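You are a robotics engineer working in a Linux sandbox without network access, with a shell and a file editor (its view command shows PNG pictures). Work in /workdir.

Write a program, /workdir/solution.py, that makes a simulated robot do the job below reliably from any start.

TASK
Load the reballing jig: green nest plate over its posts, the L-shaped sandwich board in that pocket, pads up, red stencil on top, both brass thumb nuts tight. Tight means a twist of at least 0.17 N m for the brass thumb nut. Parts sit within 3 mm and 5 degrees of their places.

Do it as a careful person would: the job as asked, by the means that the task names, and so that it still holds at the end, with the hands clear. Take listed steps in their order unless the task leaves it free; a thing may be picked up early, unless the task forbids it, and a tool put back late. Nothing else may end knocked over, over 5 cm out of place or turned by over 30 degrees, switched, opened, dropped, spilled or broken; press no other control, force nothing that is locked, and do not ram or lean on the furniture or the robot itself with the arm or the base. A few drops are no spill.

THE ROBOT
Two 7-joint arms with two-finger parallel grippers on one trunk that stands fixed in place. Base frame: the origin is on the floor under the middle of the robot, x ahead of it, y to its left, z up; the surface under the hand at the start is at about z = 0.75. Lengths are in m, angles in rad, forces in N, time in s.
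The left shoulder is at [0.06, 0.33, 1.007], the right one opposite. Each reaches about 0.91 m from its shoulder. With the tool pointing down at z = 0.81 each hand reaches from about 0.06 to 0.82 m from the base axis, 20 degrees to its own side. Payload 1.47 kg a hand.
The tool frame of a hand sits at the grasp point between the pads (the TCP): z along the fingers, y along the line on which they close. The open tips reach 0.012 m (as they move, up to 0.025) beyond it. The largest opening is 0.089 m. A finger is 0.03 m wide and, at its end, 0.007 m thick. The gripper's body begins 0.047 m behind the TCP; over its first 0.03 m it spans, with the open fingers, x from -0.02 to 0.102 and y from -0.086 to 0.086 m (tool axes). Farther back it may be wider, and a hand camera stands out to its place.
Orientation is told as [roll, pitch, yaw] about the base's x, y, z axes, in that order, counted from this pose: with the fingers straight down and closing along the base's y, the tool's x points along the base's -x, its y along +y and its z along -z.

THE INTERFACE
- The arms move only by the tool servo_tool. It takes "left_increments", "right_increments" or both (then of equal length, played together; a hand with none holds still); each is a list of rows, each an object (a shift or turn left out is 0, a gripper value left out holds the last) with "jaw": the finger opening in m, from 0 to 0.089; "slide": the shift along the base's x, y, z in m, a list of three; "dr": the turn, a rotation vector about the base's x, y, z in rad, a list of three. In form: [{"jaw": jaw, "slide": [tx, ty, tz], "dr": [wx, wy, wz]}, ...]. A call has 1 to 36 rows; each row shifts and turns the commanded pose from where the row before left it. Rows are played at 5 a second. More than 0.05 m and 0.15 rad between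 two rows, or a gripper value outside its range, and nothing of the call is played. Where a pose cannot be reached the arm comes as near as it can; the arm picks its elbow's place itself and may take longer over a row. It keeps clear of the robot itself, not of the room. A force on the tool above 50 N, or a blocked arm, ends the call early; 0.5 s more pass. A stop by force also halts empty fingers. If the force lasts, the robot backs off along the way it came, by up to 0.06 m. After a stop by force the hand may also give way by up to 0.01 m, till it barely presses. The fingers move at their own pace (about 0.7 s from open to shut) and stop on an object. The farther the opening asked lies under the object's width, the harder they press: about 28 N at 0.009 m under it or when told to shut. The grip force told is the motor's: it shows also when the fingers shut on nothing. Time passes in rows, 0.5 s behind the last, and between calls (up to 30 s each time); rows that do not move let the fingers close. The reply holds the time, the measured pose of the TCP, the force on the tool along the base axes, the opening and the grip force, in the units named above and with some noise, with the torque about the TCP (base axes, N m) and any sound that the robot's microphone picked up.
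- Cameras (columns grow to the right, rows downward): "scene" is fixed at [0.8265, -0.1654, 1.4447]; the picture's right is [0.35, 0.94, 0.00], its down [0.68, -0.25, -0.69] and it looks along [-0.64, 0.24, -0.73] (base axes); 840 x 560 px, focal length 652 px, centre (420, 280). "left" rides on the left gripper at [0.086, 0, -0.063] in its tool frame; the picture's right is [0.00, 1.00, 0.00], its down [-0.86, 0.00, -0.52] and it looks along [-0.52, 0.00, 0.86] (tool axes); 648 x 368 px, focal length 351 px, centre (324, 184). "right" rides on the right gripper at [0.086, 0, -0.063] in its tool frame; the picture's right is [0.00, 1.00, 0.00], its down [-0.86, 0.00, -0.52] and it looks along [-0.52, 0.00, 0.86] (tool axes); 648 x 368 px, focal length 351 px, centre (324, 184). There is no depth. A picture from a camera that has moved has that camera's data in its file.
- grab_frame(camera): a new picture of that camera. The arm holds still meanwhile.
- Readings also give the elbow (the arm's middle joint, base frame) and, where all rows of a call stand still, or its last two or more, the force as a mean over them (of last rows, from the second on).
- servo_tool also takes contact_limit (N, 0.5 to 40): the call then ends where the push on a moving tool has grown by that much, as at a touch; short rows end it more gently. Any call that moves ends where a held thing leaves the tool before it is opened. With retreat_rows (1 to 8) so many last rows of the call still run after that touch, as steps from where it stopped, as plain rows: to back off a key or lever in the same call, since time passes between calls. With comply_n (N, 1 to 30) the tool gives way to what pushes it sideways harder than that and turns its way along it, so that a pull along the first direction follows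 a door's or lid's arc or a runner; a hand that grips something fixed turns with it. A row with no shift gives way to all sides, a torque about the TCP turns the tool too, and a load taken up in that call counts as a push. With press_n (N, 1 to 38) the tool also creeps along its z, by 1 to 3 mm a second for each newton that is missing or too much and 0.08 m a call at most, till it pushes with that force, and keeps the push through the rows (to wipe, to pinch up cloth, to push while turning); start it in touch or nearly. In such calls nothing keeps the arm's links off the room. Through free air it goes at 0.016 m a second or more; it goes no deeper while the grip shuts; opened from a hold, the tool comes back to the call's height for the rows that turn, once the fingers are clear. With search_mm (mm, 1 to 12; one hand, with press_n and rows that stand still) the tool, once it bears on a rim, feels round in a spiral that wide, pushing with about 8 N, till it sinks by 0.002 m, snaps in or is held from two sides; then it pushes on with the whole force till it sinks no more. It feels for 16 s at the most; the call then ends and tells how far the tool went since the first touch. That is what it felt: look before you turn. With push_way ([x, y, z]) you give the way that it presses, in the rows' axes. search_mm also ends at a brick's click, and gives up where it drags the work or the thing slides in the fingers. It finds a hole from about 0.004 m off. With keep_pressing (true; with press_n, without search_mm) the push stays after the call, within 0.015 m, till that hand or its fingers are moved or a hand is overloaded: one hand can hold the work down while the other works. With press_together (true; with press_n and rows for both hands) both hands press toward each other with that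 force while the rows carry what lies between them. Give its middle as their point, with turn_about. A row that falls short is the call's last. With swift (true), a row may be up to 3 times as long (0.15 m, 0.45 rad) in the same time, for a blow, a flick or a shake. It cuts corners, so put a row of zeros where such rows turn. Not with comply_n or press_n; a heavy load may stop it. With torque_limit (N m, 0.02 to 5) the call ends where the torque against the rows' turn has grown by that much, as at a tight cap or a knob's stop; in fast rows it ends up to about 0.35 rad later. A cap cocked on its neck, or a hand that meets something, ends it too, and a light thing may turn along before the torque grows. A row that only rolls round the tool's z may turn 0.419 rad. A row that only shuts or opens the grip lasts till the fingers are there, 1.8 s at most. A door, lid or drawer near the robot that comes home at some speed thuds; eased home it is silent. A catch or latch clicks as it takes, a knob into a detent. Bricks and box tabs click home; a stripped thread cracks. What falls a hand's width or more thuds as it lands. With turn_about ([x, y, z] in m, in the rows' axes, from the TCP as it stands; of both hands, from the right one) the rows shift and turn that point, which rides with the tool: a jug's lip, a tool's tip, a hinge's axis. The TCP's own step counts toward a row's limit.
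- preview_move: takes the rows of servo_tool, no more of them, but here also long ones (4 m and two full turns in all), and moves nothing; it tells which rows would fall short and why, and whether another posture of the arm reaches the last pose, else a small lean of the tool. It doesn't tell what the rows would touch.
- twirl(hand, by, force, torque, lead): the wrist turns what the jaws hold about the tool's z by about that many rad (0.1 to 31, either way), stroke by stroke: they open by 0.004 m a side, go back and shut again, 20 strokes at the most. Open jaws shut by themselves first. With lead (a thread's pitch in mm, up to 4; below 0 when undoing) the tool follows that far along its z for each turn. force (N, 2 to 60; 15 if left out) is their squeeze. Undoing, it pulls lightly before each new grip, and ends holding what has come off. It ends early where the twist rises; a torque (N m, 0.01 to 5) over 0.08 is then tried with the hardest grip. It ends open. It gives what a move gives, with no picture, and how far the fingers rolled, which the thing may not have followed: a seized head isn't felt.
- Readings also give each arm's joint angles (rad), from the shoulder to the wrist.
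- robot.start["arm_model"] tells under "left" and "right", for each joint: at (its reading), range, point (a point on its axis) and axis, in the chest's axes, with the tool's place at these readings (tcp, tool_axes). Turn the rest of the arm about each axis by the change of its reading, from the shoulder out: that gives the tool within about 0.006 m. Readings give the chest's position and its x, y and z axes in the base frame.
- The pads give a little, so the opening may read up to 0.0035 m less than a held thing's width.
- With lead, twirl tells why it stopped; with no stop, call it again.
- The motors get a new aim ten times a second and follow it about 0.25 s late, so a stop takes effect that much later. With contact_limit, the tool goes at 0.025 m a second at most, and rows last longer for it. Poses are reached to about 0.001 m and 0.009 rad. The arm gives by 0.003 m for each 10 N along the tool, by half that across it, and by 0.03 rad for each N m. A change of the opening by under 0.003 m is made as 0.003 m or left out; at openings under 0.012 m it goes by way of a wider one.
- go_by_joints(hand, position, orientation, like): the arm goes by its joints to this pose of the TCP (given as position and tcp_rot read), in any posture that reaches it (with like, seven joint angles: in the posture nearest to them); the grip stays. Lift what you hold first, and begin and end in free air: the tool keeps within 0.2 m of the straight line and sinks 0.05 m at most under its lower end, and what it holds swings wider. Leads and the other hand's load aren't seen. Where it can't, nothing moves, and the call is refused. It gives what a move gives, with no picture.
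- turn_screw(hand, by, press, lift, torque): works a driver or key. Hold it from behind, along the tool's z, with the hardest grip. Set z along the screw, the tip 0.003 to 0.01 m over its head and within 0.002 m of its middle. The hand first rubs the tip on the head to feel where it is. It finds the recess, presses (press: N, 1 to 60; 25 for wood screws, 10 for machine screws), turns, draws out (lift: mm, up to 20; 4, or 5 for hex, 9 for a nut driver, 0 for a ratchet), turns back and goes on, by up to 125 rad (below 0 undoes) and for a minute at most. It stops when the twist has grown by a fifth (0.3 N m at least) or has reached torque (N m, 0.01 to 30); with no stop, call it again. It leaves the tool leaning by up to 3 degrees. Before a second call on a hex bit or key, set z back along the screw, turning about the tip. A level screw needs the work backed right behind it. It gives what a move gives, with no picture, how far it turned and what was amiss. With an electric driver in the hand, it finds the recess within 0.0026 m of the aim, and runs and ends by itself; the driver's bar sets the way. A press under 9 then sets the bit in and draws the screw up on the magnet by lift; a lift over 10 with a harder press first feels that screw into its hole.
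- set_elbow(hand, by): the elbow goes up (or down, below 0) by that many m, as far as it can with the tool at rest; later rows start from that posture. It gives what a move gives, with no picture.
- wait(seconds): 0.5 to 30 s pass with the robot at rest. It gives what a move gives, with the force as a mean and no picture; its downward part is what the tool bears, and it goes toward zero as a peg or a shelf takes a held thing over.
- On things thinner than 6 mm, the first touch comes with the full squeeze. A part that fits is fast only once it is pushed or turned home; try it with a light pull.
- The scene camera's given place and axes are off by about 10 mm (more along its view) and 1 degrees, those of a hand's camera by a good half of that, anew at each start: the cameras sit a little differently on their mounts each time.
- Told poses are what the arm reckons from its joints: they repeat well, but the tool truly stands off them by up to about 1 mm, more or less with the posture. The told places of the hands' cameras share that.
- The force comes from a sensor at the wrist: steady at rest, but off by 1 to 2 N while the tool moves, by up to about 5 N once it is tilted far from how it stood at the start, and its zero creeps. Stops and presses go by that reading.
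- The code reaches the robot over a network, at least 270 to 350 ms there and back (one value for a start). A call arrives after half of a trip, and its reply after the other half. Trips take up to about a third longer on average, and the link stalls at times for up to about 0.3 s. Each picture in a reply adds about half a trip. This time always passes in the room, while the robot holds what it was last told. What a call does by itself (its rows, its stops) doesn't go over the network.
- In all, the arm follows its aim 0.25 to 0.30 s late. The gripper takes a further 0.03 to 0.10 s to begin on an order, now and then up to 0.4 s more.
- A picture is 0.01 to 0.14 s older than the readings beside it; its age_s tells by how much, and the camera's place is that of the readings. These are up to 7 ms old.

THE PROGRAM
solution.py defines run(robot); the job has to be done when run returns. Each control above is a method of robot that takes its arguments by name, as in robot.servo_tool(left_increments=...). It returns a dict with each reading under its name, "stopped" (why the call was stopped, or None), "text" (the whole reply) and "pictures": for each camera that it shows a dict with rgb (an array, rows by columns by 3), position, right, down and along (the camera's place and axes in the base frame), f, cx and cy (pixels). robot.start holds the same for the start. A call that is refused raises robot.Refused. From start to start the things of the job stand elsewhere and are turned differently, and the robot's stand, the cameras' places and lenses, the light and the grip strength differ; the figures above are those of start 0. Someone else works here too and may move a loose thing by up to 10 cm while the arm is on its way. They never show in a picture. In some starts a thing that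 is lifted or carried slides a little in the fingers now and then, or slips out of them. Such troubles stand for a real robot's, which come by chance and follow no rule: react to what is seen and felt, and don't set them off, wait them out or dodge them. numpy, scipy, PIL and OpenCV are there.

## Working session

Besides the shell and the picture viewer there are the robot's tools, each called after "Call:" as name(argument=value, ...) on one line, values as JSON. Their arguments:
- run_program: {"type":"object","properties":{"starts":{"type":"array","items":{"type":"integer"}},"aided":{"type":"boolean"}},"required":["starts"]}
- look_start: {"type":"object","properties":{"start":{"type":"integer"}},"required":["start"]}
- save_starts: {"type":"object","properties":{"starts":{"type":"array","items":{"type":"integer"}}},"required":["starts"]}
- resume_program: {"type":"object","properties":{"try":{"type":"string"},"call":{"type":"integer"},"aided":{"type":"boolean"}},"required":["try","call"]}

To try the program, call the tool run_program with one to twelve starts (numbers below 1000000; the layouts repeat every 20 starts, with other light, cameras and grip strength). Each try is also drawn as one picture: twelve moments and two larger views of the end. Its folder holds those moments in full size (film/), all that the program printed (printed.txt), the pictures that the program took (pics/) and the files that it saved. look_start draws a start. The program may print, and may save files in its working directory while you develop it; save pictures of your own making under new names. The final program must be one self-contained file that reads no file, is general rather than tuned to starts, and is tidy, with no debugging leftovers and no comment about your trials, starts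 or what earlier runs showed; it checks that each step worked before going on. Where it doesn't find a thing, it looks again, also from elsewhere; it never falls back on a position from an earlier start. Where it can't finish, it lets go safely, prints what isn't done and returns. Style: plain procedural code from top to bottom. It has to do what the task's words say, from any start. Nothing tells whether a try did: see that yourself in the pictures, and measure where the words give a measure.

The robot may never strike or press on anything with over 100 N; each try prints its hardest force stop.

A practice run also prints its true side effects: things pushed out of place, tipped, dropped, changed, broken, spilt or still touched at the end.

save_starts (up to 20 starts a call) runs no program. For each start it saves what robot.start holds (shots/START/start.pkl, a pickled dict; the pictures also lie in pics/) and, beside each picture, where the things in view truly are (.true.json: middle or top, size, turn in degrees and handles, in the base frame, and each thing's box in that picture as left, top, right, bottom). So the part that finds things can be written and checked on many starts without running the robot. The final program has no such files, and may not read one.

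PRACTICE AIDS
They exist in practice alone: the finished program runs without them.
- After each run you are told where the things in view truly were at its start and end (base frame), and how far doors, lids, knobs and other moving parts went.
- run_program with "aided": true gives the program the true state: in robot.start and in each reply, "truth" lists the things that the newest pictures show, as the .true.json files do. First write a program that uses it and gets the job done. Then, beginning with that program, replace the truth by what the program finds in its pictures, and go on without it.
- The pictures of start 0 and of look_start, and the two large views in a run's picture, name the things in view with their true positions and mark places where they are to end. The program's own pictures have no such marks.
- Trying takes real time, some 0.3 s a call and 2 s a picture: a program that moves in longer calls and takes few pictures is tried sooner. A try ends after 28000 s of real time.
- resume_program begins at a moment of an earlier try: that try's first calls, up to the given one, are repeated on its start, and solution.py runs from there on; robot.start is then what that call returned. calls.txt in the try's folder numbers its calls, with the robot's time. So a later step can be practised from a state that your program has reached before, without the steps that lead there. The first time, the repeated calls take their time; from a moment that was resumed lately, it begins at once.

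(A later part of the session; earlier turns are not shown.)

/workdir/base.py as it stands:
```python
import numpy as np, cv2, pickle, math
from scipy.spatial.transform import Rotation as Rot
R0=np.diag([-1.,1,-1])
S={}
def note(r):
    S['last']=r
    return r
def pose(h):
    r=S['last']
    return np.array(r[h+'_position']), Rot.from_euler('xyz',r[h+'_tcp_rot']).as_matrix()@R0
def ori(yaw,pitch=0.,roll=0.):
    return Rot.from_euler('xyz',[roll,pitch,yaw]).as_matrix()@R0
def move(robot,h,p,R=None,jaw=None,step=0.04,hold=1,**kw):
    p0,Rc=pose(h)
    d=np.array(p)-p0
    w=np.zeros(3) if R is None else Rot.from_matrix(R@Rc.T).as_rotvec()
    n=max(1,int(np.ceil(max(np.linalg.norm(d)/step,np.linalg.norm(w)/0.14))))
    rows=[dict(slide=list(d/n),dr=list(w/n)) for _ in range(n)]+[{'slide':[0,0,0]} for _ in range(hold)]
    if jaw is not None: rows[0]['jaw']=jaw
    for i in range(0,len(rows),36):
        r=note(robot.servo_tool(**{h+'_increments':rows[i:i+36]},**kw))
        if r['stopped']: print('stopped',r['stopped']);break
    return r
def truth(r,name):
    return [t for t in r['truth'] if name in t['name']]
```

```bash
cd /workdir; cat > e2.py <<'EOF'
def run(robot):
    note(robot.start)
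    move(robot,'left',[0.35,0.4,1.0],ori(0.8))
    h='right'
    shots=[]
    def shot(name):
        g=robot.grab_frame(camera=h); shots.append((name,S['last'],g))
    move(robot,h,[0.55,-0.1,0.92],ori(-0.6))
    # board close-ups
    c=np.array([0.587,-0.018,0.755])
    for dist,yaw,pitch in [(0.11,0,0.543),(0.11,-0.785,0),(0.11,-2.356,0),(0.11,-3.9,0),(0.11,-2.356,0.543),(0.12,-0.785,-0.3)]:
        R=ori(yaw,pitch)
        al=R@np.array([-0.5167,0,0.8561]); cam=R@np.array([0.086,0,-0.063])
        p=c-al*dist-cam; p[2]=max(p[2],0.785)
        cur=pose(h)[0]
        move(robot,h,[cur[0],cur[1],0.85])
        move(robot,h,[p[0],p[1],0.85],R)
        r=move(robot,h,p,R)
        print(np.round(p,4),r[h+'_position'],r[h+'_tcp_rot'],r[h+'_joint angles'])
        shot('board')
    move(robot,h,[0.58,-0.05,0.87])
    move(robot,h,[0.66,-0.05,0.87],ori(-1.57))
    for x in [0.68,0.69,0.70,0.705,0.71,0.715]:
        r=move(robot,h,[x,-0.018,0.84],ori(-1.57))
        print(x,r[h+'_position'],r[h+'_tcp_rot'],r[h+'_joint angles'],[l for l in r['text'].split('\n') if 'reach' in l or 'short' in l])
    shot('jig')
    r=move(robot,h,[0.66,-0.018,0.84],ori(-1.57))
    pr=robot.preview_move(right_increments=[{'slide':[0.055,0,-0.03]}]); print(pr['text'])
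    move(robot,h,[0.64,-0.018,0.84],ori(0),jaw=0.0,hold=4)
    shot('jig')
    r=move(robot,h,[0.63,0.02,0.80],ori(0))
    r=move(robot,h,[0.63,0.02,0.765],ori(0),contact_limit=4)
    print(r['text'])
    r=move(robot,h,np.array(r[h+'_position'])+[0,0,0.004],ori(0))
    shot('closed')
    r=move(robot,h,np.array(r[h+'_position'])+[0.05,0,0],ori(0),contact_limit=20)
    print(r['text'])
    r=move(robot,h,np.array(r[h+'_position'])+[-0.02,0,0],ori(0))
    shot('closed')
    pickle.dump(shots,open('shots.pkl','wb'))
EOF
cat base.py e2.py > solution.py
```

```text
(no output)
```

Call:
run_program(starts=[5], aided=true)

```text
start 5: the program ran to its end; ended at 74 s after 46 calls; force stops 0; side effects: none; picture: runs/005_start5/film.png
truly, at the start (base frame, m): green nest plate middle [0.618, 0.205, 0.755], turned 124.0 degrees; sandwich board middle [0.587, -0.018, 0.752], turned -135.0 degrees; red stencil middle [0.667, -0.13, 0.754], turned -5.0 degrees; brass thumb nut middle [0.641, -0.224, 0.757], turned 81.0 degrees; brass thumb nut middle [0.58, 0.11, 0.757], turned -68.0 degrees; reballing jig middle [0.715, 0.02, 0.774], turned -90.0 degrees
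truly, at the end (base frame, m): green nest plate middle [0.618, 0.205, 0.755], turned 124.0 degrees; sandwich board middle [0.587, -0.018, 0.752], turned -135.0 degrees; red stencil middle [0.667, -0.13, 0.754], turned -5.0 degrees; brass thumb nut middle [0.641, -0.224, 0.757], turned 81.0 degrees; brass thumb nut middle [0.58, 0.11, 0.757], turned -68.0 degrees; reballing jig middle [0.729, 0.02, 0.774], turned -90.0 degrees; polishing cloth middle [0.864, 0.057, 0.75], its own corners [[0.949, 0.016, 0.751], [0.903, 0.136, 0.75], [0.782, 0.096, 0.751], [0.828, -0.024, 0.75]], 100% lying open; board brush middle [0.84, -0.178, 0.753], turned 121.0 degrees; steel parts dish middle [0.915, -0.065, 0.758], turned 90.0 degrees; drinking glass middle [0.812, 0.305, 0.793], turned 90.0 degrees; spare battery middle [1.0, 0.145, 0.752], turned 93.0 degrees; spare battery middle [0.995, 0.225, 0.752], turned 86.0 degrees; battery charger cord middle [0.955, 0.293, 0.759]; battery charger plug middle [0.88, 0.39, 0.806], turned 0.0 degrees; top right small parts cabinet drawer middle [0.715, 0.595, 0.848], slid to 0.0 (shut 0.0, open 0.125)
truly, parts that move: top right small parts cabinet drawer slides from 0 (shut) to 125 (open) mm: 0 at the start, 0 to 0 on the way, 0 at the end
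747, 1.395, -1.358] []
0.7 [0.6997, -0.0187, 0.8394] [-0.002, 0.003, -1.573] [0.712, 1.208, -0.796, 0.682, 0.745, 1.435, -1.33] []
0.705 [0.7054, -0.0183, 0.8406] [0.002, -0.005, -1.566] [0.656, 1.258, -0.784, 0.552, 0.735, 1.478, -1.3] []
0.71 [0.7079, -0.0167, 0.8391] [0.002, 0.002, -1.569] [0.567, 1.255, -0.499, 0.476, 0.476, 1.461, -1.229] []
0.715 [0.7079, -0.0169, 0.8389] [0.002, 0.002, -1.569] [0.567, 1.255, -0.501, 0.478, 0.478, 1.461, -1.229] ['right hand out of reach, approached as far as the arm can: row 1 (row 1: the arm is stretched; short by 0.01 m and 0.0 rad)']
every row is in reach
stopped stopped in row 1 (right hand): the force on the tool changed by as much as was asked; the commanded pose now lies on the row's line, as far along as the tool got
time: 67.1
left_position: [0.3497, 0.3997, 1.0]
left_tcp_rot: [0.0, 0.003, 0.798]
left_contact_force: [0.0, 0.2, 0.2]
left_moment: [-0.04, 0.0, 0.01]
left_grip_width: 0.0889
left_grasp_force: 0.2
left_joint angles: [0.293, -0.686, -0.419, 2.485, -0.269, 1.309, -2.311]
left_elbow: [-0.076, 0.3928, 1.264]
right_position: [0.6305, 0.0188, 0.7749]
right_tcp_rot: [0.005, 0.002, -0.002]
right_contact_force: [-0.1, 0.1, 1.1]
right_moment: [-0.01, 0.0, 0.0]
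right_grip_width: 0.0
right_grasp_force: 22.8
right_joint angles: [0.742, 0.937, -0.302, 1.232, 0.291, 1.012, -2.738]
right_elbow: [0.267, -0.1621, 1.1401]
right joints allow a turn about the tool's z of: [6.109, -0.698]
chest position: [-0.0001, 0.0, 1.007]
chest axes: [[1.0, 0.0, 0.0], [0.0, 1.0, 0.0], [0.0, 0.0, 1.0]]
stopped in row 1 (right hand): the force on the tool changed by as much as was asked; the commanded pose now lies on the row's line, as far along as the tool got
time: 72.0
left_position: [0.3496, 0.3997, 1.0]
left_tcp_rot: [0.0, 0.003, 0.798]
left_contact_force: [0.0, 0.2, 0.4]
left_moment: [-0.05, -0.02, 0.0]
left_grip_width: 0.0889
left_grasp_force: 0.1
left_joint angles: [0.293, -0.686, -0.419, 2.485, -0.269, 1.309, -2.311]
left_elbow: [-0.076, 0.3928, 1.264]
right_position: [0.6776, 0.0212, 0.7773]
right_tcp_rot: [-0.002, 0.009, 0.003]
right_contact_force: [-5.9, 0.1, 0.2]
right_moment: [0.01, 0.02, 0.01]
right_grip_width: 0.0
right_grasp_force: 21.8
right_joint angles: [0.627, 1.173, -0.272, 0.778, 0.271, 1.225, -2.721]
right_elbow: [0.3032, -0.171, 1.074]
right joints allow a turn about the tool's z of: [5.934, -0.349]
chest position: [-0.0002, 0.0, 1.007]
chest axes: [[1.0, 0.0, 0.0001], [0.0, 1.0, 0.0], [-0.0001, 0.0, 1.0]]
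```

```bash
cd /workdir; head -c 1500 runs/005_start5/printed.txt; python3 -c "
import cv2,numpy as np,pickle
S=pickle.load(open('runs/005_start5/shots.pkl','rb'))
ims=[g['pictures']['right']['rgb'][:,:,::-1] for n,r,g in S]
a=[cv2.resize(im[84:284,204:444],None,fx=2.7,fy=2.7,interpolation=cv2.INTER_CUBIC) for im in ims[:6]]
cv2.imwrite('v/a.png',np.vstack([np.hstack(a[:3]),np.hstack(a[3:]),np.hstack(ims[6:9])]))
"
```

```text
[ 0.6281 -0.018   0.785 ] [0.61, -0.0367, 0.8461] [-0.028, 0.429, -0.141] [0.492, 1.292, -0.508, 0.361, 0.66, 1.929, -2.658]
[ 0.6076 -0.0386  0.7862] [0.6073, -0.0389, 0.7868] [0.0, 0.0, -0.78] [0.983, 0.838, -0.653, 1.529, 0.576, 0.974, -2.203]
[ 0.5664 -0.0386  0.7862] [0.5658, -0.039, 0.7863] [-0.002, 0.004, -2.354] [1.272, 0.881, -0.946, 1.698, 0.833, 1.012, -0.763]
[0.5658 0.0021 0.7862] [0.5661, 0.0025, 0.7867] [0.002, 0.0, 2.379] [1.372, 1.084, -1.129, 1.56, 1.035, 1.19, 0.791]
[ 0.558 -0.047  0.785] [0.5582, -0.0477, 0.7846] [-0.005, 0.536, -2.349] [1.33, 0.658, -0.833, 2.096, 1.648, 0.496, -1.548]
[ 0.5949 -0.0259  0.8   ] [0.5946, -0.0265, 0.8003] [0.004, -0.297, -0.789] [1.312, 0.902, -0.904, 1.648, 0.504, 0.848, -2.035]
0.68 [0.6798, -0.0182, 0.8394] [0.002, -0.001, -1.564] [0.843, 1.11, -0.833, 0.932, 0.745, 1.349, -1.391] []
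0.69 [0.6904, -0.0175, 0.8409] [-0.002, 0.003, -1.573] [0.778, 1.155, -0.813, 0.812, 0.747, 1.395, -1.358] []
0.7 [0.6997, -0.0187, 0.8394] [-0.002, 0.003, -1.573] [0.712, 1.208, -0.796, 0.682, 0.745, 1.435, -1.33] []
0.705 [0.7054, -0.0183, 0.8406] [0.002, -0.005, -1.566] [0.656, 1.258, -0.784, 0.552, 0.735, 1.478, -1.3] []
0.71 [0.7079, -0.0167, 0.8391] [0.002, 0.002, -1.569] [0.567, 1.255, -0.499, 0.476, 0.476, 1.461, -1.229] []
0.715 [0.7079, -0.0169, 0.8389] [0.002, 0.002, -1.569] [0.567, 1.255, -0.501, 0.478, 0.478, 1.461, -1.229] ['right hand out of reach, approached as far as the arm can: row 1 (row 1: the arm is stretched; short by
```

View /workdir/v/a.png

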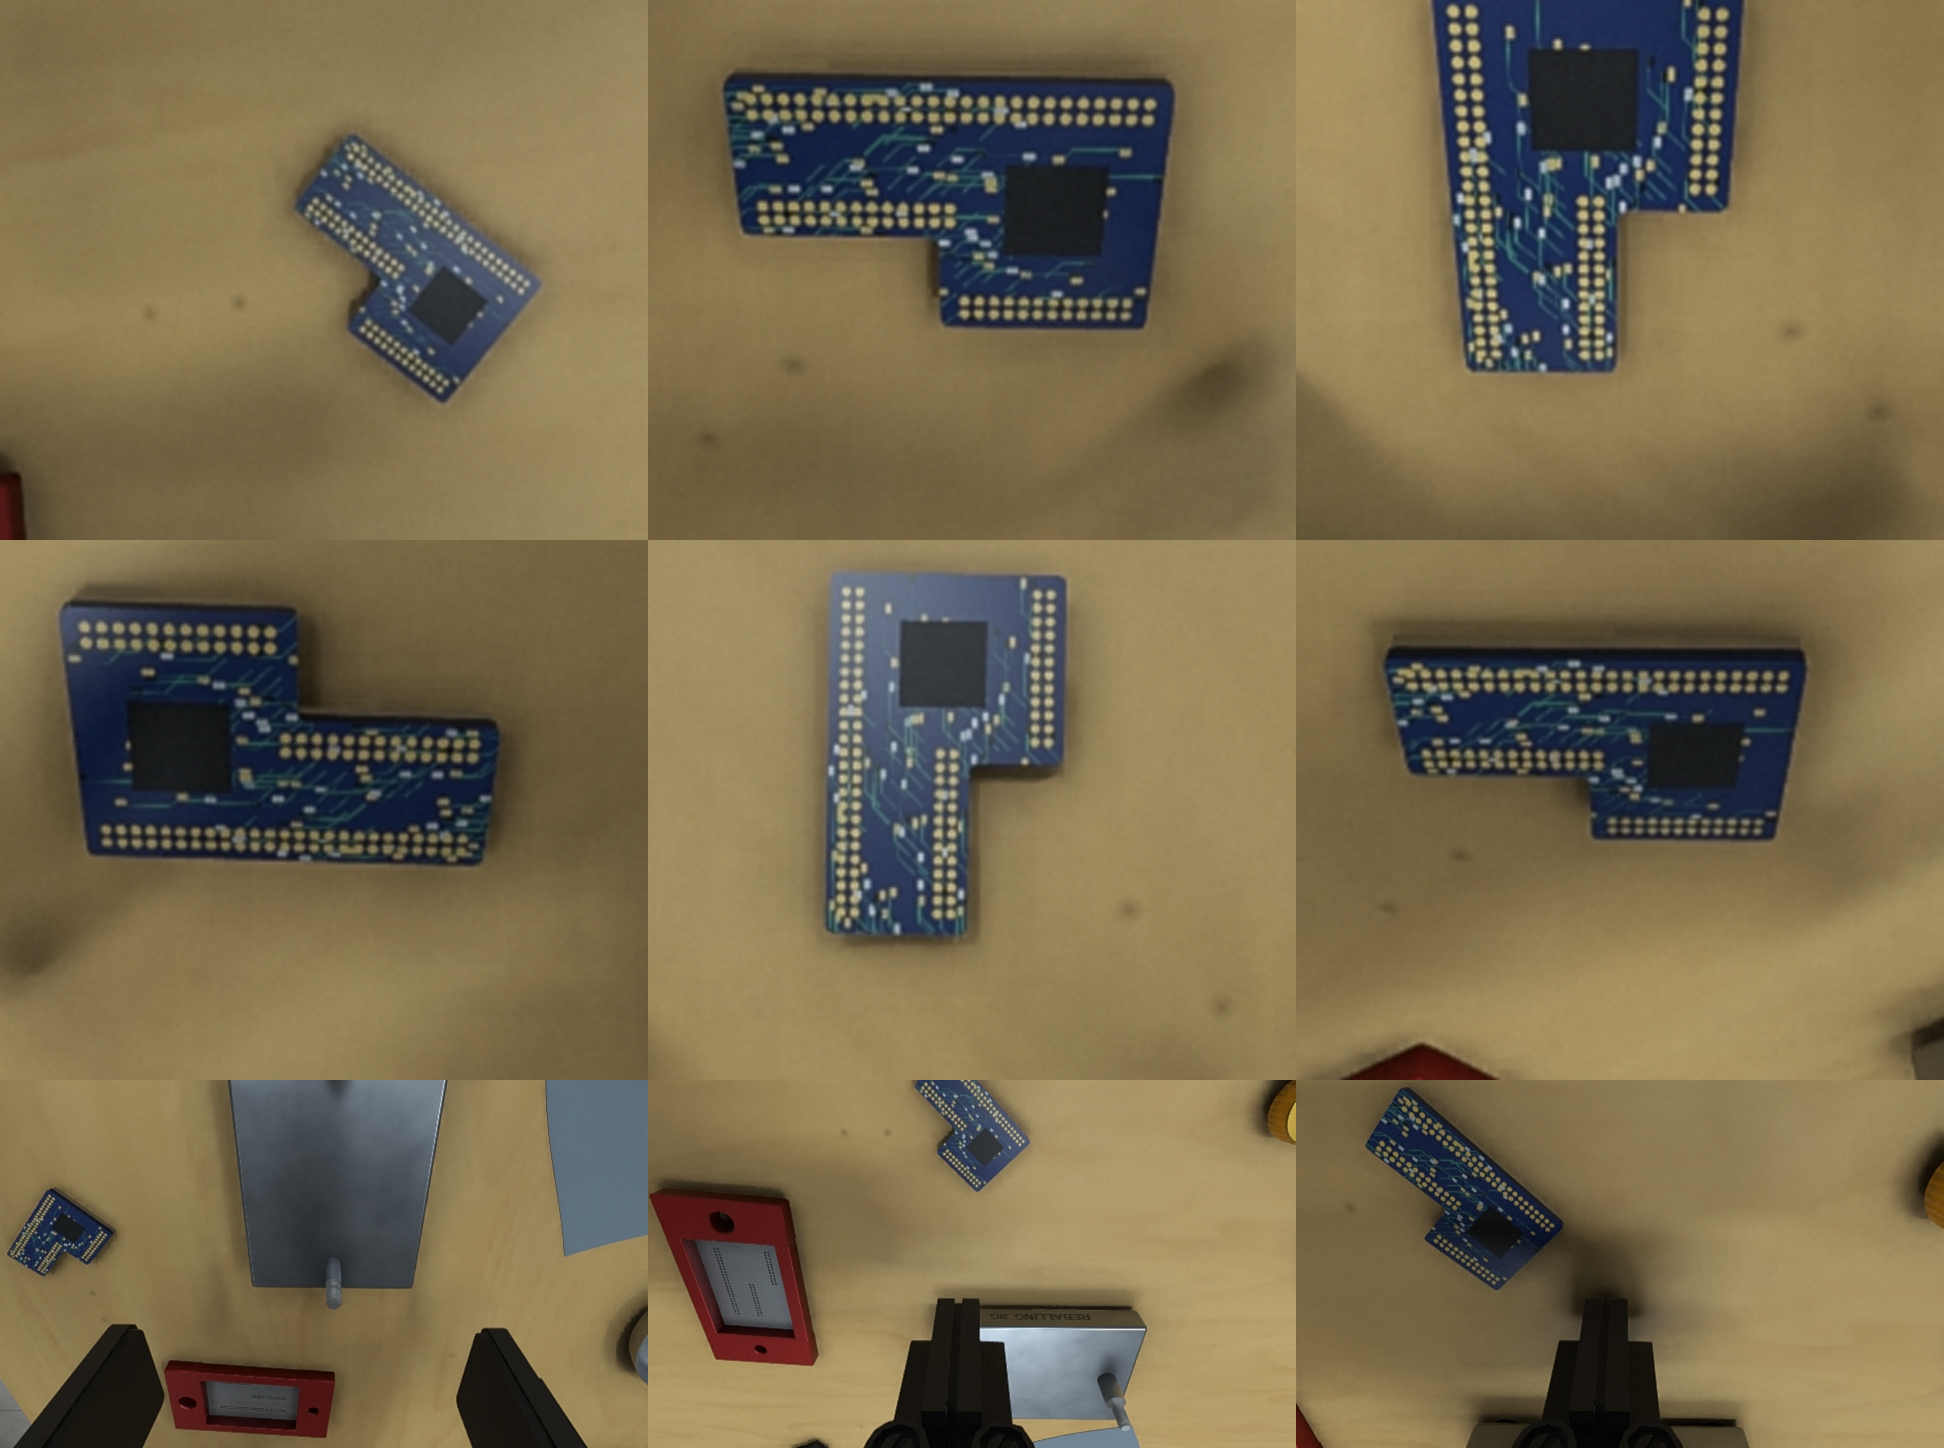

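```bash
cd /workdir; cat >> base.py <<'EOF'
SH={'left':np.array([0.06,0.33]),'right':np.array([0.06,-0.33])}
def az(h,p):
    d=np.array(p[:2])-SH[h]; return math.atan2(d[1],d[0])
def yaw_of(R):
    y=R[:,1]; return math.atan2(-y[0],y[1])
def go(robot,h,p,yaw,pitch=0.,jaw=None,hold=1,**kw):
    p0,Rc=pose(h); p=np.array(p,float)
    y0=yaw_of(Rc)
    q7=S['last'][h+'_joint angles'][6]
    w0=np.pi+(q7 if h=='left' else -q7)
    w1=(yaw-az(h,p))%(2*np.pi)
    est=(w1-w0)+az(h,p)-az(h,p0)
    dy=(yaw-y0+np.pi)%(2*np.pi)-np.pi
    dy+=2*np.pi*round((est-dy)/(2*np.pi))
    pit0=Rot.from_matrix(Rot.from_euler('z',-y0).as_matrix()@Rc@R0.T).as_rotvec()[1]
    n=max(1,int(np.ceil(max(np.linalg.norm(p-p0)/0.04,np.hypot(dy,pitch-pit0)/0.135))))
    rows=[];Rp=Rc
    for i in range(1,n+1):
        Rn=ori(y0+dy*i/n,pit0+(pitch-pit0)*i/n)
        rows.append(dict(slide=list((p-p0)/n),dr=list(Rot.from_matrix(Rn@Rp.T).as_rotvec())));Rp=Rn
    rows+=[{'slide':[0,0,0]} for _ in range(hold)]
    if jaw is not None: rows[0]['jaw']=jaw
    for i in range(0,len(rows),36):
        r=note(robot.servo_tool(**{h+'_increments':rows[i:i+36]},**kw))
        if r['stopped']: print('stopped',r['stopped']);break
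    for l in r['text'].split('\n'):
        if 'reach' in l or 'short' in l: print(l)
    return r
EOF
cat > e3.py <<'EOF'
def run(robot):
    note(robot.start)
    T=robot.start['truth']
    shots=[]
    def shot(name):
        g=robot.grab_frame(camera=h); shots.append((name,h,S['last'],g))
    def view(name,c,dist,yaw,pitch,zmin):
        R=ori(yaw,pitch)
        al=R@np.array([-0.5167,0,0.8561]); cam=R@np.array([0.086,0,-0.063])
        while True:
            p=np.array(c)-al*dist-cam
            if p[2]>=zmin: break
            dist+=0.002
        cur=pose(h)[0]
        if cur[2]<0.83: move(robot,h,[cur[0],cur[1],0.84],hold=0)
        go(robot,h,[p[0],p[1],max(p[2],0.84)],yaw,pitch,hold=0 if p[2]<0.84 else 1)
        if p[2]<0.84: go(robot,h,p,yaw,pitch)
        r=S['last']
        print(name,np.round(p,4),r[h+'_position'],r[h+'_tcp_rot'],r[h+'_joint angles'])
        shot(name)
    go(robot,'right',[0.33,-0.42,1.08],-0.8)
    h='left'
    def cen(name):
        t=[t for t in T if name in t['name']][0]; return np.array(t['centre']),np.radians(t['yaw'])
    c,y=cen('jig')
    for yaw in [0,1.57,3.14,4.71]:
        view('jig',[c[0],c[1],0.775],0.11,yaw,0,0.825)
    view('jig',[c[0],c[1],0.775],0.11,0.0,0.543,0.825)
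    view('jig',[c[0],c[1],0.78],0.11,0.0,-0.6,0.835)
    for name in ['nest','sandwich']:
        c,y=cen(name)
        for k in range(4):
            view(name,c,0.10,y+k*1.5708,0,0.79)
        view(name,c,0.10,y,0.543,0.79)
        view(name,c,0.10,y+1.57,-0.6,0.80)
    # servo resolution
    go(robot,h,[0.4,0.15,0.87],1.57)
    for d in [0,0,0,.0003,.0003,.0003,.0003,-.0003,-.0003,-.0003,.001,-.001,.003,-.003]:
        r=note(robot.servo_tool(left_increments=[{'slide':[d,0,0],'dr':[0,0,d*10]}]))
        print(d,r['left_position'],r['left_tcp_rot'],r['time'])
    go(robot,h,[0.33,0.42,1.08],0.8)
    h='right'
    go(robot,h,[0.4,-0.2,0.9],-0.8)
    c,y=cen('jig')
    for yaw in [0,-1.57,-3.14,-4.71]:
        view('jig',[c[0],c[1],0.775],0.11,yaw,0,0.825)
    for name in ['stencil','nut']:
        c,y=cen(name)
        for k in range(4):
            view(name,c,0.10,y+k*1.5708,0,0.79)
        view(name,c,0.10,y,0.543,0.79)
        view(name,c,0.10,y+1.57,-0.6,0.80)
    go(robot,h,[0.33,-0.25,0.85],-0.8)
    for jaw in [0.089,0.075,0.066,0.056,0.04,0.03,0.024,0.0]:
        go(robot,h,[0.33,-0.25,0.782],-0.8,jaw=jaw,hold=4)
        shot('jaw%g'%jaw)
        r=note(robot.servo_tool(right_increments=[{'slide':[0,0,-0.001]}]*26,contact_limit=2))
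        print(jaw,r['right_grip_width'],r['right_position'],r['right_contact_force'],r['stopped'])
        go(robot,h,[0.33,-0.25,0.782],-0.8)
    pickle.dump(shots,open('shots.pkl','wb'))
EOF
cat base.py e3.py > solution.py
```

```text
(no output)
```

Call:
run_program(starts=[2], aided=true)

```text
start 2: the program ran to its end; ended at 337 s after 184 calls; force stops 0; side effects: none; picture: runs/006_start2/film.png
truly, at the start (base frame, m): green nest plate middle [0.476, 0.181, 0.755], turned -111.0 degrees; sandwich board middle [0.37, 0.189, 0.752], turned 103.0 degrees; red stencil middle [0.502, -0.194, 0.754], turned 90.0 degrees; brass thumb nut middle [0.339, -0.103, 0.757], turned -175.0 degrees; brass thumb nut middle [0.44, -0.092, 0.757], turned 5.0 degrees; drinking glass middle [0.562, 0.305, 0.793], turned 90.0 degrees; reballing jig middle [0.465, 0.02, 0.774], turned -90.0 degrees; board brush middle [0.59, -0.178, 0.753], turned 121.0 degrees; polishing cloth middle [0.614, 0.056, 0.75], its own corners [[0.699, 0.016, 0.751], [0.653, 0.136, 0.75], [0.532, 0.096, 0.751], [0.578, -0.024, 0.75]], 100% lying open; press weight middle [0.665, -0.24, 0.776], turned 66.0 degrees; battery charger plug middle [0.63, 0.39, 0.806], turned 0.0 degrees; steel parts dish middle [0.665, -0.065, 0.758], turned 90.0 degrees; old phone screen middle [0.61, -0.385, 0.751], turned 90.0 degrees; battery charger cord middle [0.705, 0.293, 0.759]; spare battery middle [0.745, 0.225, 0.752], turned 86.0 degrees; spare battery middle [0.75, 0.145, 0.752], turned 93.0 degrees
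truly, at the end (base frame, m): green nest plate middle [0.476, 0.181, 0.755], turned -111.0 degrees; sandwich board middle [0.37, 0.189, 0.752], turned 103.0 degrees; red stencil middle [0.502, -0.194, 0.754], turned 90.0 degrees; brass thumb nut middle [0.339, -0.103, 0.757], turned -175.0 degrees; brass thumb nut middle [0.44, -0.092, 0.757], turned 5.0 degrees; board brush middle [0.59, -0.178, 0.753], turned 121.0 degrees; reballing jig middle [0.465, 0.02, 0.774], turned -90.0 degrees; drinking glass middle [0.562, 0.305, 0.793], turned 90.0 degrees; battery charger plug middle [0.63, 0.39, 0.806], turned 0.0 degrees; polishing cloth middle [0.614, 0.056, 0.75], its own corners [[0.699, 0.016, 0.751], [0.653, 0.136, 0.75], [0.532, 0.096, 0.751], [0.578, -0.024, 0.75]], 100% lying open
truly, parts that move: charger switch slides from 0 (shut) to 10 (open) mm: 0 at the start, 0 to 0 on the way, 0 at the end
  0.7916] [0.3124, -0.1051, 0.7913] [0.004, -0.002, -3.056] [1.55, -0.101, -0.848, 2.714, -0.161, 0.506, 0.761]
nut [ 0.3414 -0.13    0.7916] [0.3415, -0.1303, 0.7914] [0.0, -0.004, -1.485] [1.974, -0.246, -1.426, 2.674, -0.48, 0.559, -0.688]
nut [ 0.366  -0.1006  0.7916] [0.3655, -0.1005, 0.7912] [0.002, -0.003, 0.089] [2.283, -0.634, -1.688, 2.498, -0.946, 0.813, -1.906]
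nut [ 0.3366 -0.076   0.7916] [0.3368, -0.0761, 0.7913] [0.005, 0.002, 1.656] [1.541, 0.058, -0.789, 2.583, 0.086, 0.525, 2.162]
nut [ 0.2981 -0.1066  0.7906] [0.2983, -0.1063, 0.7908] [-0.005, 0.547, -3.06] [1.431, -0.197, -0.646, 2.871, -1.63, 0.45, 2.217]
nut [ 0.3394 -0.1076  0.8   ] [0.3391, -0.1081, 0.8] [-0.009, -0.6, -1.471] [2.941, -0.614, -1.958, 2.22, -0.883, 1.435, -0.12]
0.089 0.0889 [0.3306, -0.2499, 0.7624] [0.0, -0.3, 0.9] stopped in row 22 (right hand): the force on the tool changed by as much as was asked; the commanded pose now lies on the row's line, as far along as the tool got
0.075 0.0749 [0.3298, -0.2499, 0.7673] [-0.1, -0.2, 0.5] stopped in row 16 (right hand): the force on the tool changed by as much as was asked; the commanded pose now lies on the row's line, as far along as the tool got
0.066 0.0659 [0.3305, -0.2499, 0.7697] [0.1, 0.0, 0.7] stopped in row 15 (right hand): the force on the tool changed by as much as was asked; the commanded pose now lies on the row's line, as far along as the tool got
0.056 0.0562 [0.3309, -0.2491, 0.7717] [0.2, 0.3, 0.9] stopped in row 13 (right hand): the force on the tool changed by as much as was asked; the commanded pose now lies on the row's line, as far along as the tool got
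0.04 0.04 [0.3306, -0.2506, 0.7739] [0.0, -0.2, 0.6] stopped in row 10 (right hand): the force on the tool changed by as much as was asked; the commanded pose now lies on the row's line, as far along as the tool got
0.03 0.0299 [0.3308, -0.2498, 0.7748] [0.3, 0.1, 0.7] stopped in row 9 (right hand): the force on the tool changed by as much as was asked; the commanded pose now lies on the row's line, as far along as the tool got
0.024 0.0241 [0.3303, -0.2492, 0.7749] [-0.2, 0.1, 1.2] stopped in row 8 (right hand): the force on the tool changed by as much as was asked; the commanded pose now lies on the row's line, as far along as the tool got
0.0 0.0 [0.33, -0.2493, 0.7741] [-0.5, 0.1, 1.1] stopped in row 10 (right hand): the force on the tool changed by as much as was asked; the commanded pose now lies on the row's line, as far along as the tool got
```

```bash
cd /workdir; head -50 runs/006_start2/printed.txt; python3 -c "
import cv2,numpy as np,pickle
S=pickle.load(open('runs/006_start2/shots.pkl','rb'))
ims=[g['pictures'][h]['rgb'][:,:,::-1] for n,h,r,g in S]
def z(i): return cv2.resize(ims[i][34:314,84:564],None,fx=2,fy=2,interpolation=cv2.INTER_CUBIC)
cv2.imwrite('v/a.png',np.vstack([np.hstack([z(5),z(11)]),np.hstack([z(17),z(27)]),np.hstack([z(33),z(6)])]))
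from scipy.spatial.transform import Rotation as Rot
np.set_printoptions(precision=4,suppress=True)
for n,h,r,g in S[:22:3]:
    p=g['pictures'][h]; R=Rot.from_euler('xyz',r[h+'_tcp_rot']).as_matrix()@np.diag([-1,1,-1.])
    print(R.T@(p['position']-r[h+'_position']),R.T@p['right'],R.T@p['down'],R.T@p['along'])
"
```

```text
jig [0.4828 0.02   0.825 ] [0.4827, 0.0197, 0.8252] [0.0, 0.002, -0.002] [0.752, 0.367, -0.126, 2.002, 0.065, 0.778, -2.555]
jig [0.465  0.0378 0.825 ] [0.4653, 0.0379, 0.8251] [-0.002, 0.0, 1.571] [0.956, 0.311, -0.342, 2.107, 0.15, 0.745, -1.054]
jig [0.4472 0.02   0.825 ] [0.4473, 0.0198, 0.8251] [0.002, -0.002, 3.139] [1.236, 0.339, -0.583, 2.114, 0.274, 0.761, 0.478]
jig [0.465  0.0022 0.825 ] [0.4648, 0.002, 0.8256] [0.0, 0.0, -1.571] [1.422, 0.492, -0.803, 1.997, 0.471, 0.845, 1.927]
jig [0.5061 0.02   0.8266] [0.506, 0.0195, 0.8265] [0.0, 0.539, 0.002] [0.45, 0.805, 0.073, 1.276, 0.202, 1.541, -2.683]
jig [0.4424 0.02   0.8355] [0.4418, 0.0197, 0.8352] [0.007, -0.597, -0.012] [1.0, 0.15, -0.267, 2.396, -1.204, 0.377, -1.311]
nest [0.4667 0.1567 0.7913] [0.4668, 0.157, 0.7912] [0.002, -0.002, -1.941] [1.023, 0.264, -0.609, 2.344, 0.271, 0.597, 1.405]
nest [0.5003 0.1717 0.7913] [0.5004, 0.1725, 0.791] [0.003, 0.0, -0.361] [1.101, 0.389, -0.757, 2.232, 0.429, 0.665, 2.817]
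nest [0.4853 0.2053 0.7913] [0.485, 0.2053, 0.7915] [0.0, -0.003, 1.203] [0.658, 0.232, -0.365, 2.342, 0.141, 0.588, -1.756]
nest [0.4517 0.1903 0.7913] [0.4519, 0.1911, 0.7911] [0.0, 0.0, 2.78] [0.714, 0.157, -0.367, 2.445, 0.108, 0.553, -0.101]
nest [0.4613 0.1427 0.7906] [0.461, 0.1423, 0.7908] [-0.003, 0.543, -1.939] [0.932, 0.344, -0.295, 2.211, -0.574, 0.85, 2.286]
nest [0.4752 0.1813 0.8005] [0.475, 0.1813, 0.801] [-0.002, -0.605, -0.361] [1.042, 0.209, -0.576, 2.41, 2.562, 0.054, 0.737]
sandwich [0.3644 0.2134 0.79  ] [0.3641, 0.2135, 0.7898] [0.007, 0.002, 1.798] [0.815, -0.113, -0.471, 2.756, -0.098, 0.494, -0.911]
sandwich [0.3456 0.1834 0.79  ] [0.3453, 0.1828, 0.7904] [0.002, 0.0, -2.913] [0.564, -0.12, -0.093, 2.779, -0.023, 0.483, 0.719]
sandwich [0.3756 0.1646 0.79  ] [0.3751, 0.1642, 0.7898] [0.0, -0.005, -1.347] [0.398, -0.016, 0.086, 2.66, 0.009, 0.492, 2.269]
sandwich [0.3944 0.1946 0.79  ] [0.3943, 0.1946, 0.7904] [0.002, 0.002, 0.225] [0.791, 0.0, -0.407, 2.639, 0.0, 0.504, -2.532]
sandwich [0.3608 0.229  0.7916] [0.3613, 0.2292, 0.791] [-0.005, 0.546, 1.793] [0.944, -0.215, -0.826, 2.864, 1.023, 0.417, -2.18]
sandwich [0.3761 0.1904 0.8   ] [0.376, 0.1905, 0.7996] [0.0, -0.604, -2.913] [0.075, 0.297, 0.178, 2.211, 0.237, 1.19, 0.34]
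0 [0.3997, 0.15, 0.8702] [0.004, 0.0, 1.571] 144.3
0 [0.3997, 0.15, 0.8702] [0.004, 0.0, 1.571] 145.4
0 [0.3997, 0.15, 0.8702] [0.004, 0.0, 1.571] 146.4
0.0003 [0.3997, 0.15, 0.8702] [0.004, 0.0, 1.571] 147.5
0.0003 [0.4001, 0.1503, 0.8702] [0.003, 0.0, 1.578] 148.6
0.0003 [0.4, 0.1502, 0.8702] [0.003, 0.0, 1.578] 149.7
0.0003 [0.4011, 0.1499, 0.8703] [0.003, 0.0, 1.578] 150.8
-0.0003 [0.4011, 0.1499, 0.8704] [0.003, 0.0, 1.578] 151.9
-0.0003 [0.4001, 0.1503, 0.8703] [0.003, 0.0, 1.578] 152.9
-0.0003 [0.4002, 0.1503, 0.8703] [0.003, 0.0, 1.578] 154.0
0.001 [0.4015, 0.1508, 0.8704] [0.003, 0.0, 1.578] 155.1
-0.001 [0.3998, 0.1508, 0.8702] [0.004, 0.0, 1.569] 156.2
0.003 [0.4028, 0.1503, 0.8703] [0.003, 0.0, 1.602] 157.3
-0.003 [0.4003, 0.1501, 0.8705] [0.002, 0.0, 1.569] 158.4
jig [0.4828 0.02   0.825 ] [0.4826, 0.0215, 0.8251] [-0.007, -0.005, -0.002] [1.255, 0.525, -0.625, 1.878, 0.384, 0.864, -2.702]
jig [0.465  0.0022 0.825 ] [0.4649, 0.0022, 0.8255] [0.002, -0.002, -1.565] [1.546, 0.579, -0.949, 1.974, 0.602, 0.899, -1.297]
jig [0.4472 0.02   0.825 ] [0.4469, 0.0194, 0.8248] [0.004, 0.0, -3.136] [1.759, 0.773, -1.185, 1.955, 0.848, 1.035, 0.173]
jig [0.465  0.0378 0.825 ] [0.465, 0.0384, 0.8245] [0.004, -0.004, 1.574] [1.758, 1.019, -1.325, 1.82, 1.072, 1.237, 1.66]
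stencil [ 0.502  -0.1679  0.7903] [0.5022, -0.1673, 0.7904] [-0.002, 0.005, 1.574] [1.576, 0.948, -1.342, 2.147, 1.108, 1.075, 1.19]
stencil [ 0.4759 -0.194   0.7903] [0.476, -0.1949, 0.7903] [0.002, 0.0, 3.142] [1.539, 0.613, -1.23, 2.306, 0.845, 0.808, -0.284]
stencil [ 0.502  -0.2201  0.7903] [0.5016, -0.2211, 0.7907] [0.002, -0.002, -1.571] [1.201, 0.436, -0.955, 2.271, 0.569, 0.689, -1.735]
stencil [ 0.5281 -0.194   0.7903] [0.5282, -0.194, 0.7902] [0.0, -0.002, 0.0] [0.756, 0.375, -0.478, 2.166, 0.281, 0.654, -3.061]
stencil [ 0.502  -0.1529  0.7916] [0.5014, -0.1534, 0.7919] [0.002, 0.539, 1.576] [1.611, 1.065, -1.23, 1.93, 0.564, 1.11, 1.705]
stencil [ 0.5046 -0.194   0.8003] [0.5044, -0.1932, 0.7999] [0.0, -0.599, -3.14] [0.784, 0.82, -0.733, 1.567, 0.543, 1.593, -0.115]
nut [ 0.312  -0.1054  0.7916] [0.3124, -0.1051, 0.7913] [0.004, -0.002, -3.056] [1.55, -0.101, -0.848, 2.714, -0.161, 0.506, 0.761]
nut [ 0.3414 -0.13    0.7916] [0.3415, -0.1303, 0.7914] [0.0, -0.004, -1.485] [1.974, -0.246, -1.426, 2.674, -0.48, 0.559, -0.688]
nut [ 0.366  -0.1006  0.7916] [0.3655, -0.1005, 0.7912] [0.002, -0.003, 0.089] [2.283, -0.634, -1.688, 2.498, -0.946, 0.813, -1.906]
nut [ 0.3366 -0.076   0.7916] [0.3368, -0.0761, 0.7913] [0.005, 0.002, 1.656] [1.541, 0.058, -0.789, 2.583, 0.086, 0.525, 2.162]
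nut [ 0.2981 -0.1066  0.7906] [0.2983, -0.1063, 0.7908] [-0.005, 0.547, -3.06] [1.431, -0.197, -0.646, 2.871, -1.63, 0.45, 2.217]
nut [ 0.3394 -0.1076  0.8   ] [0.3391, -0.1081, 0.8] [-0.009, -0.6, -1.471] [2.941, -0.614, -1.958, 2.22, -0.883, 1.435, -0.12]
0.089 0.0889 [0.3306, -0.2499, 0.7624] [0.0, -0.3, 0.9] stopped in row 22 (right hand): the force on the tool changed by as much as was asked; the commanded pose now lies on the row's line, as far along as the tool got
0.075 0.0749 [0.3298, -0.2499, 0.7673] [-0.1, -0.2, 0.5] stopped in row 16 (right hand): the force on the tool changed by as much as was asked; the commanded pose now lies on the row's line, as far along as the tool got
[ 0.0876 -0.001  -0.0643] [ 0.0006  1.     -0.0011] [-0.8553 -0.0001 -0.5182] [-0.5182  0.0011  0.8553]
[ 0.0853 -0.001  -0.0639] [-0.0015  1.     -0.0009] [-0.8566 -0.0018 -0.516 ] [-0.516   0.      0.8566]
[ 0.0848 -0.0009 -0.0643] [-0.0004  1.     -0.0003] [-0.8568 -0.0004 -0.5156] [-0.5156 -0.      0.8568]
[ 0.0853  0.0016 -0.0645] [-0.0014  1.0001  0.0005] [-0.8565 -0.001  -0.5159] [-0.516  -0.0011  0.8567]
[ 0.0871  0.0015 -0.0644] [-0.0009  1.      0.0006] [-0.8554 -0.0004 -0.518 ] [-0.518  -0.001   0.8554]
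[ 0.0873 -0.0006 -0.0641] [-0.0001  1.0001  0.0002] [-0.8555  0.     -0.5179] [-0.5179 -0.0002  0.8555]
[ 0.086  -0.0011 -0.0627] [ 0.0003  1.     -0.0011] [-0.8557 -0.0002 -0.5173] [-0.5173  0.0011  0.8557]
[ 0.0876 -0.0001 -0.0633] [-0.0016  1.      0.0005] [-0.8556 -0.0012 -0.5177] [-0.5177 -0.0013  0.8556]
```

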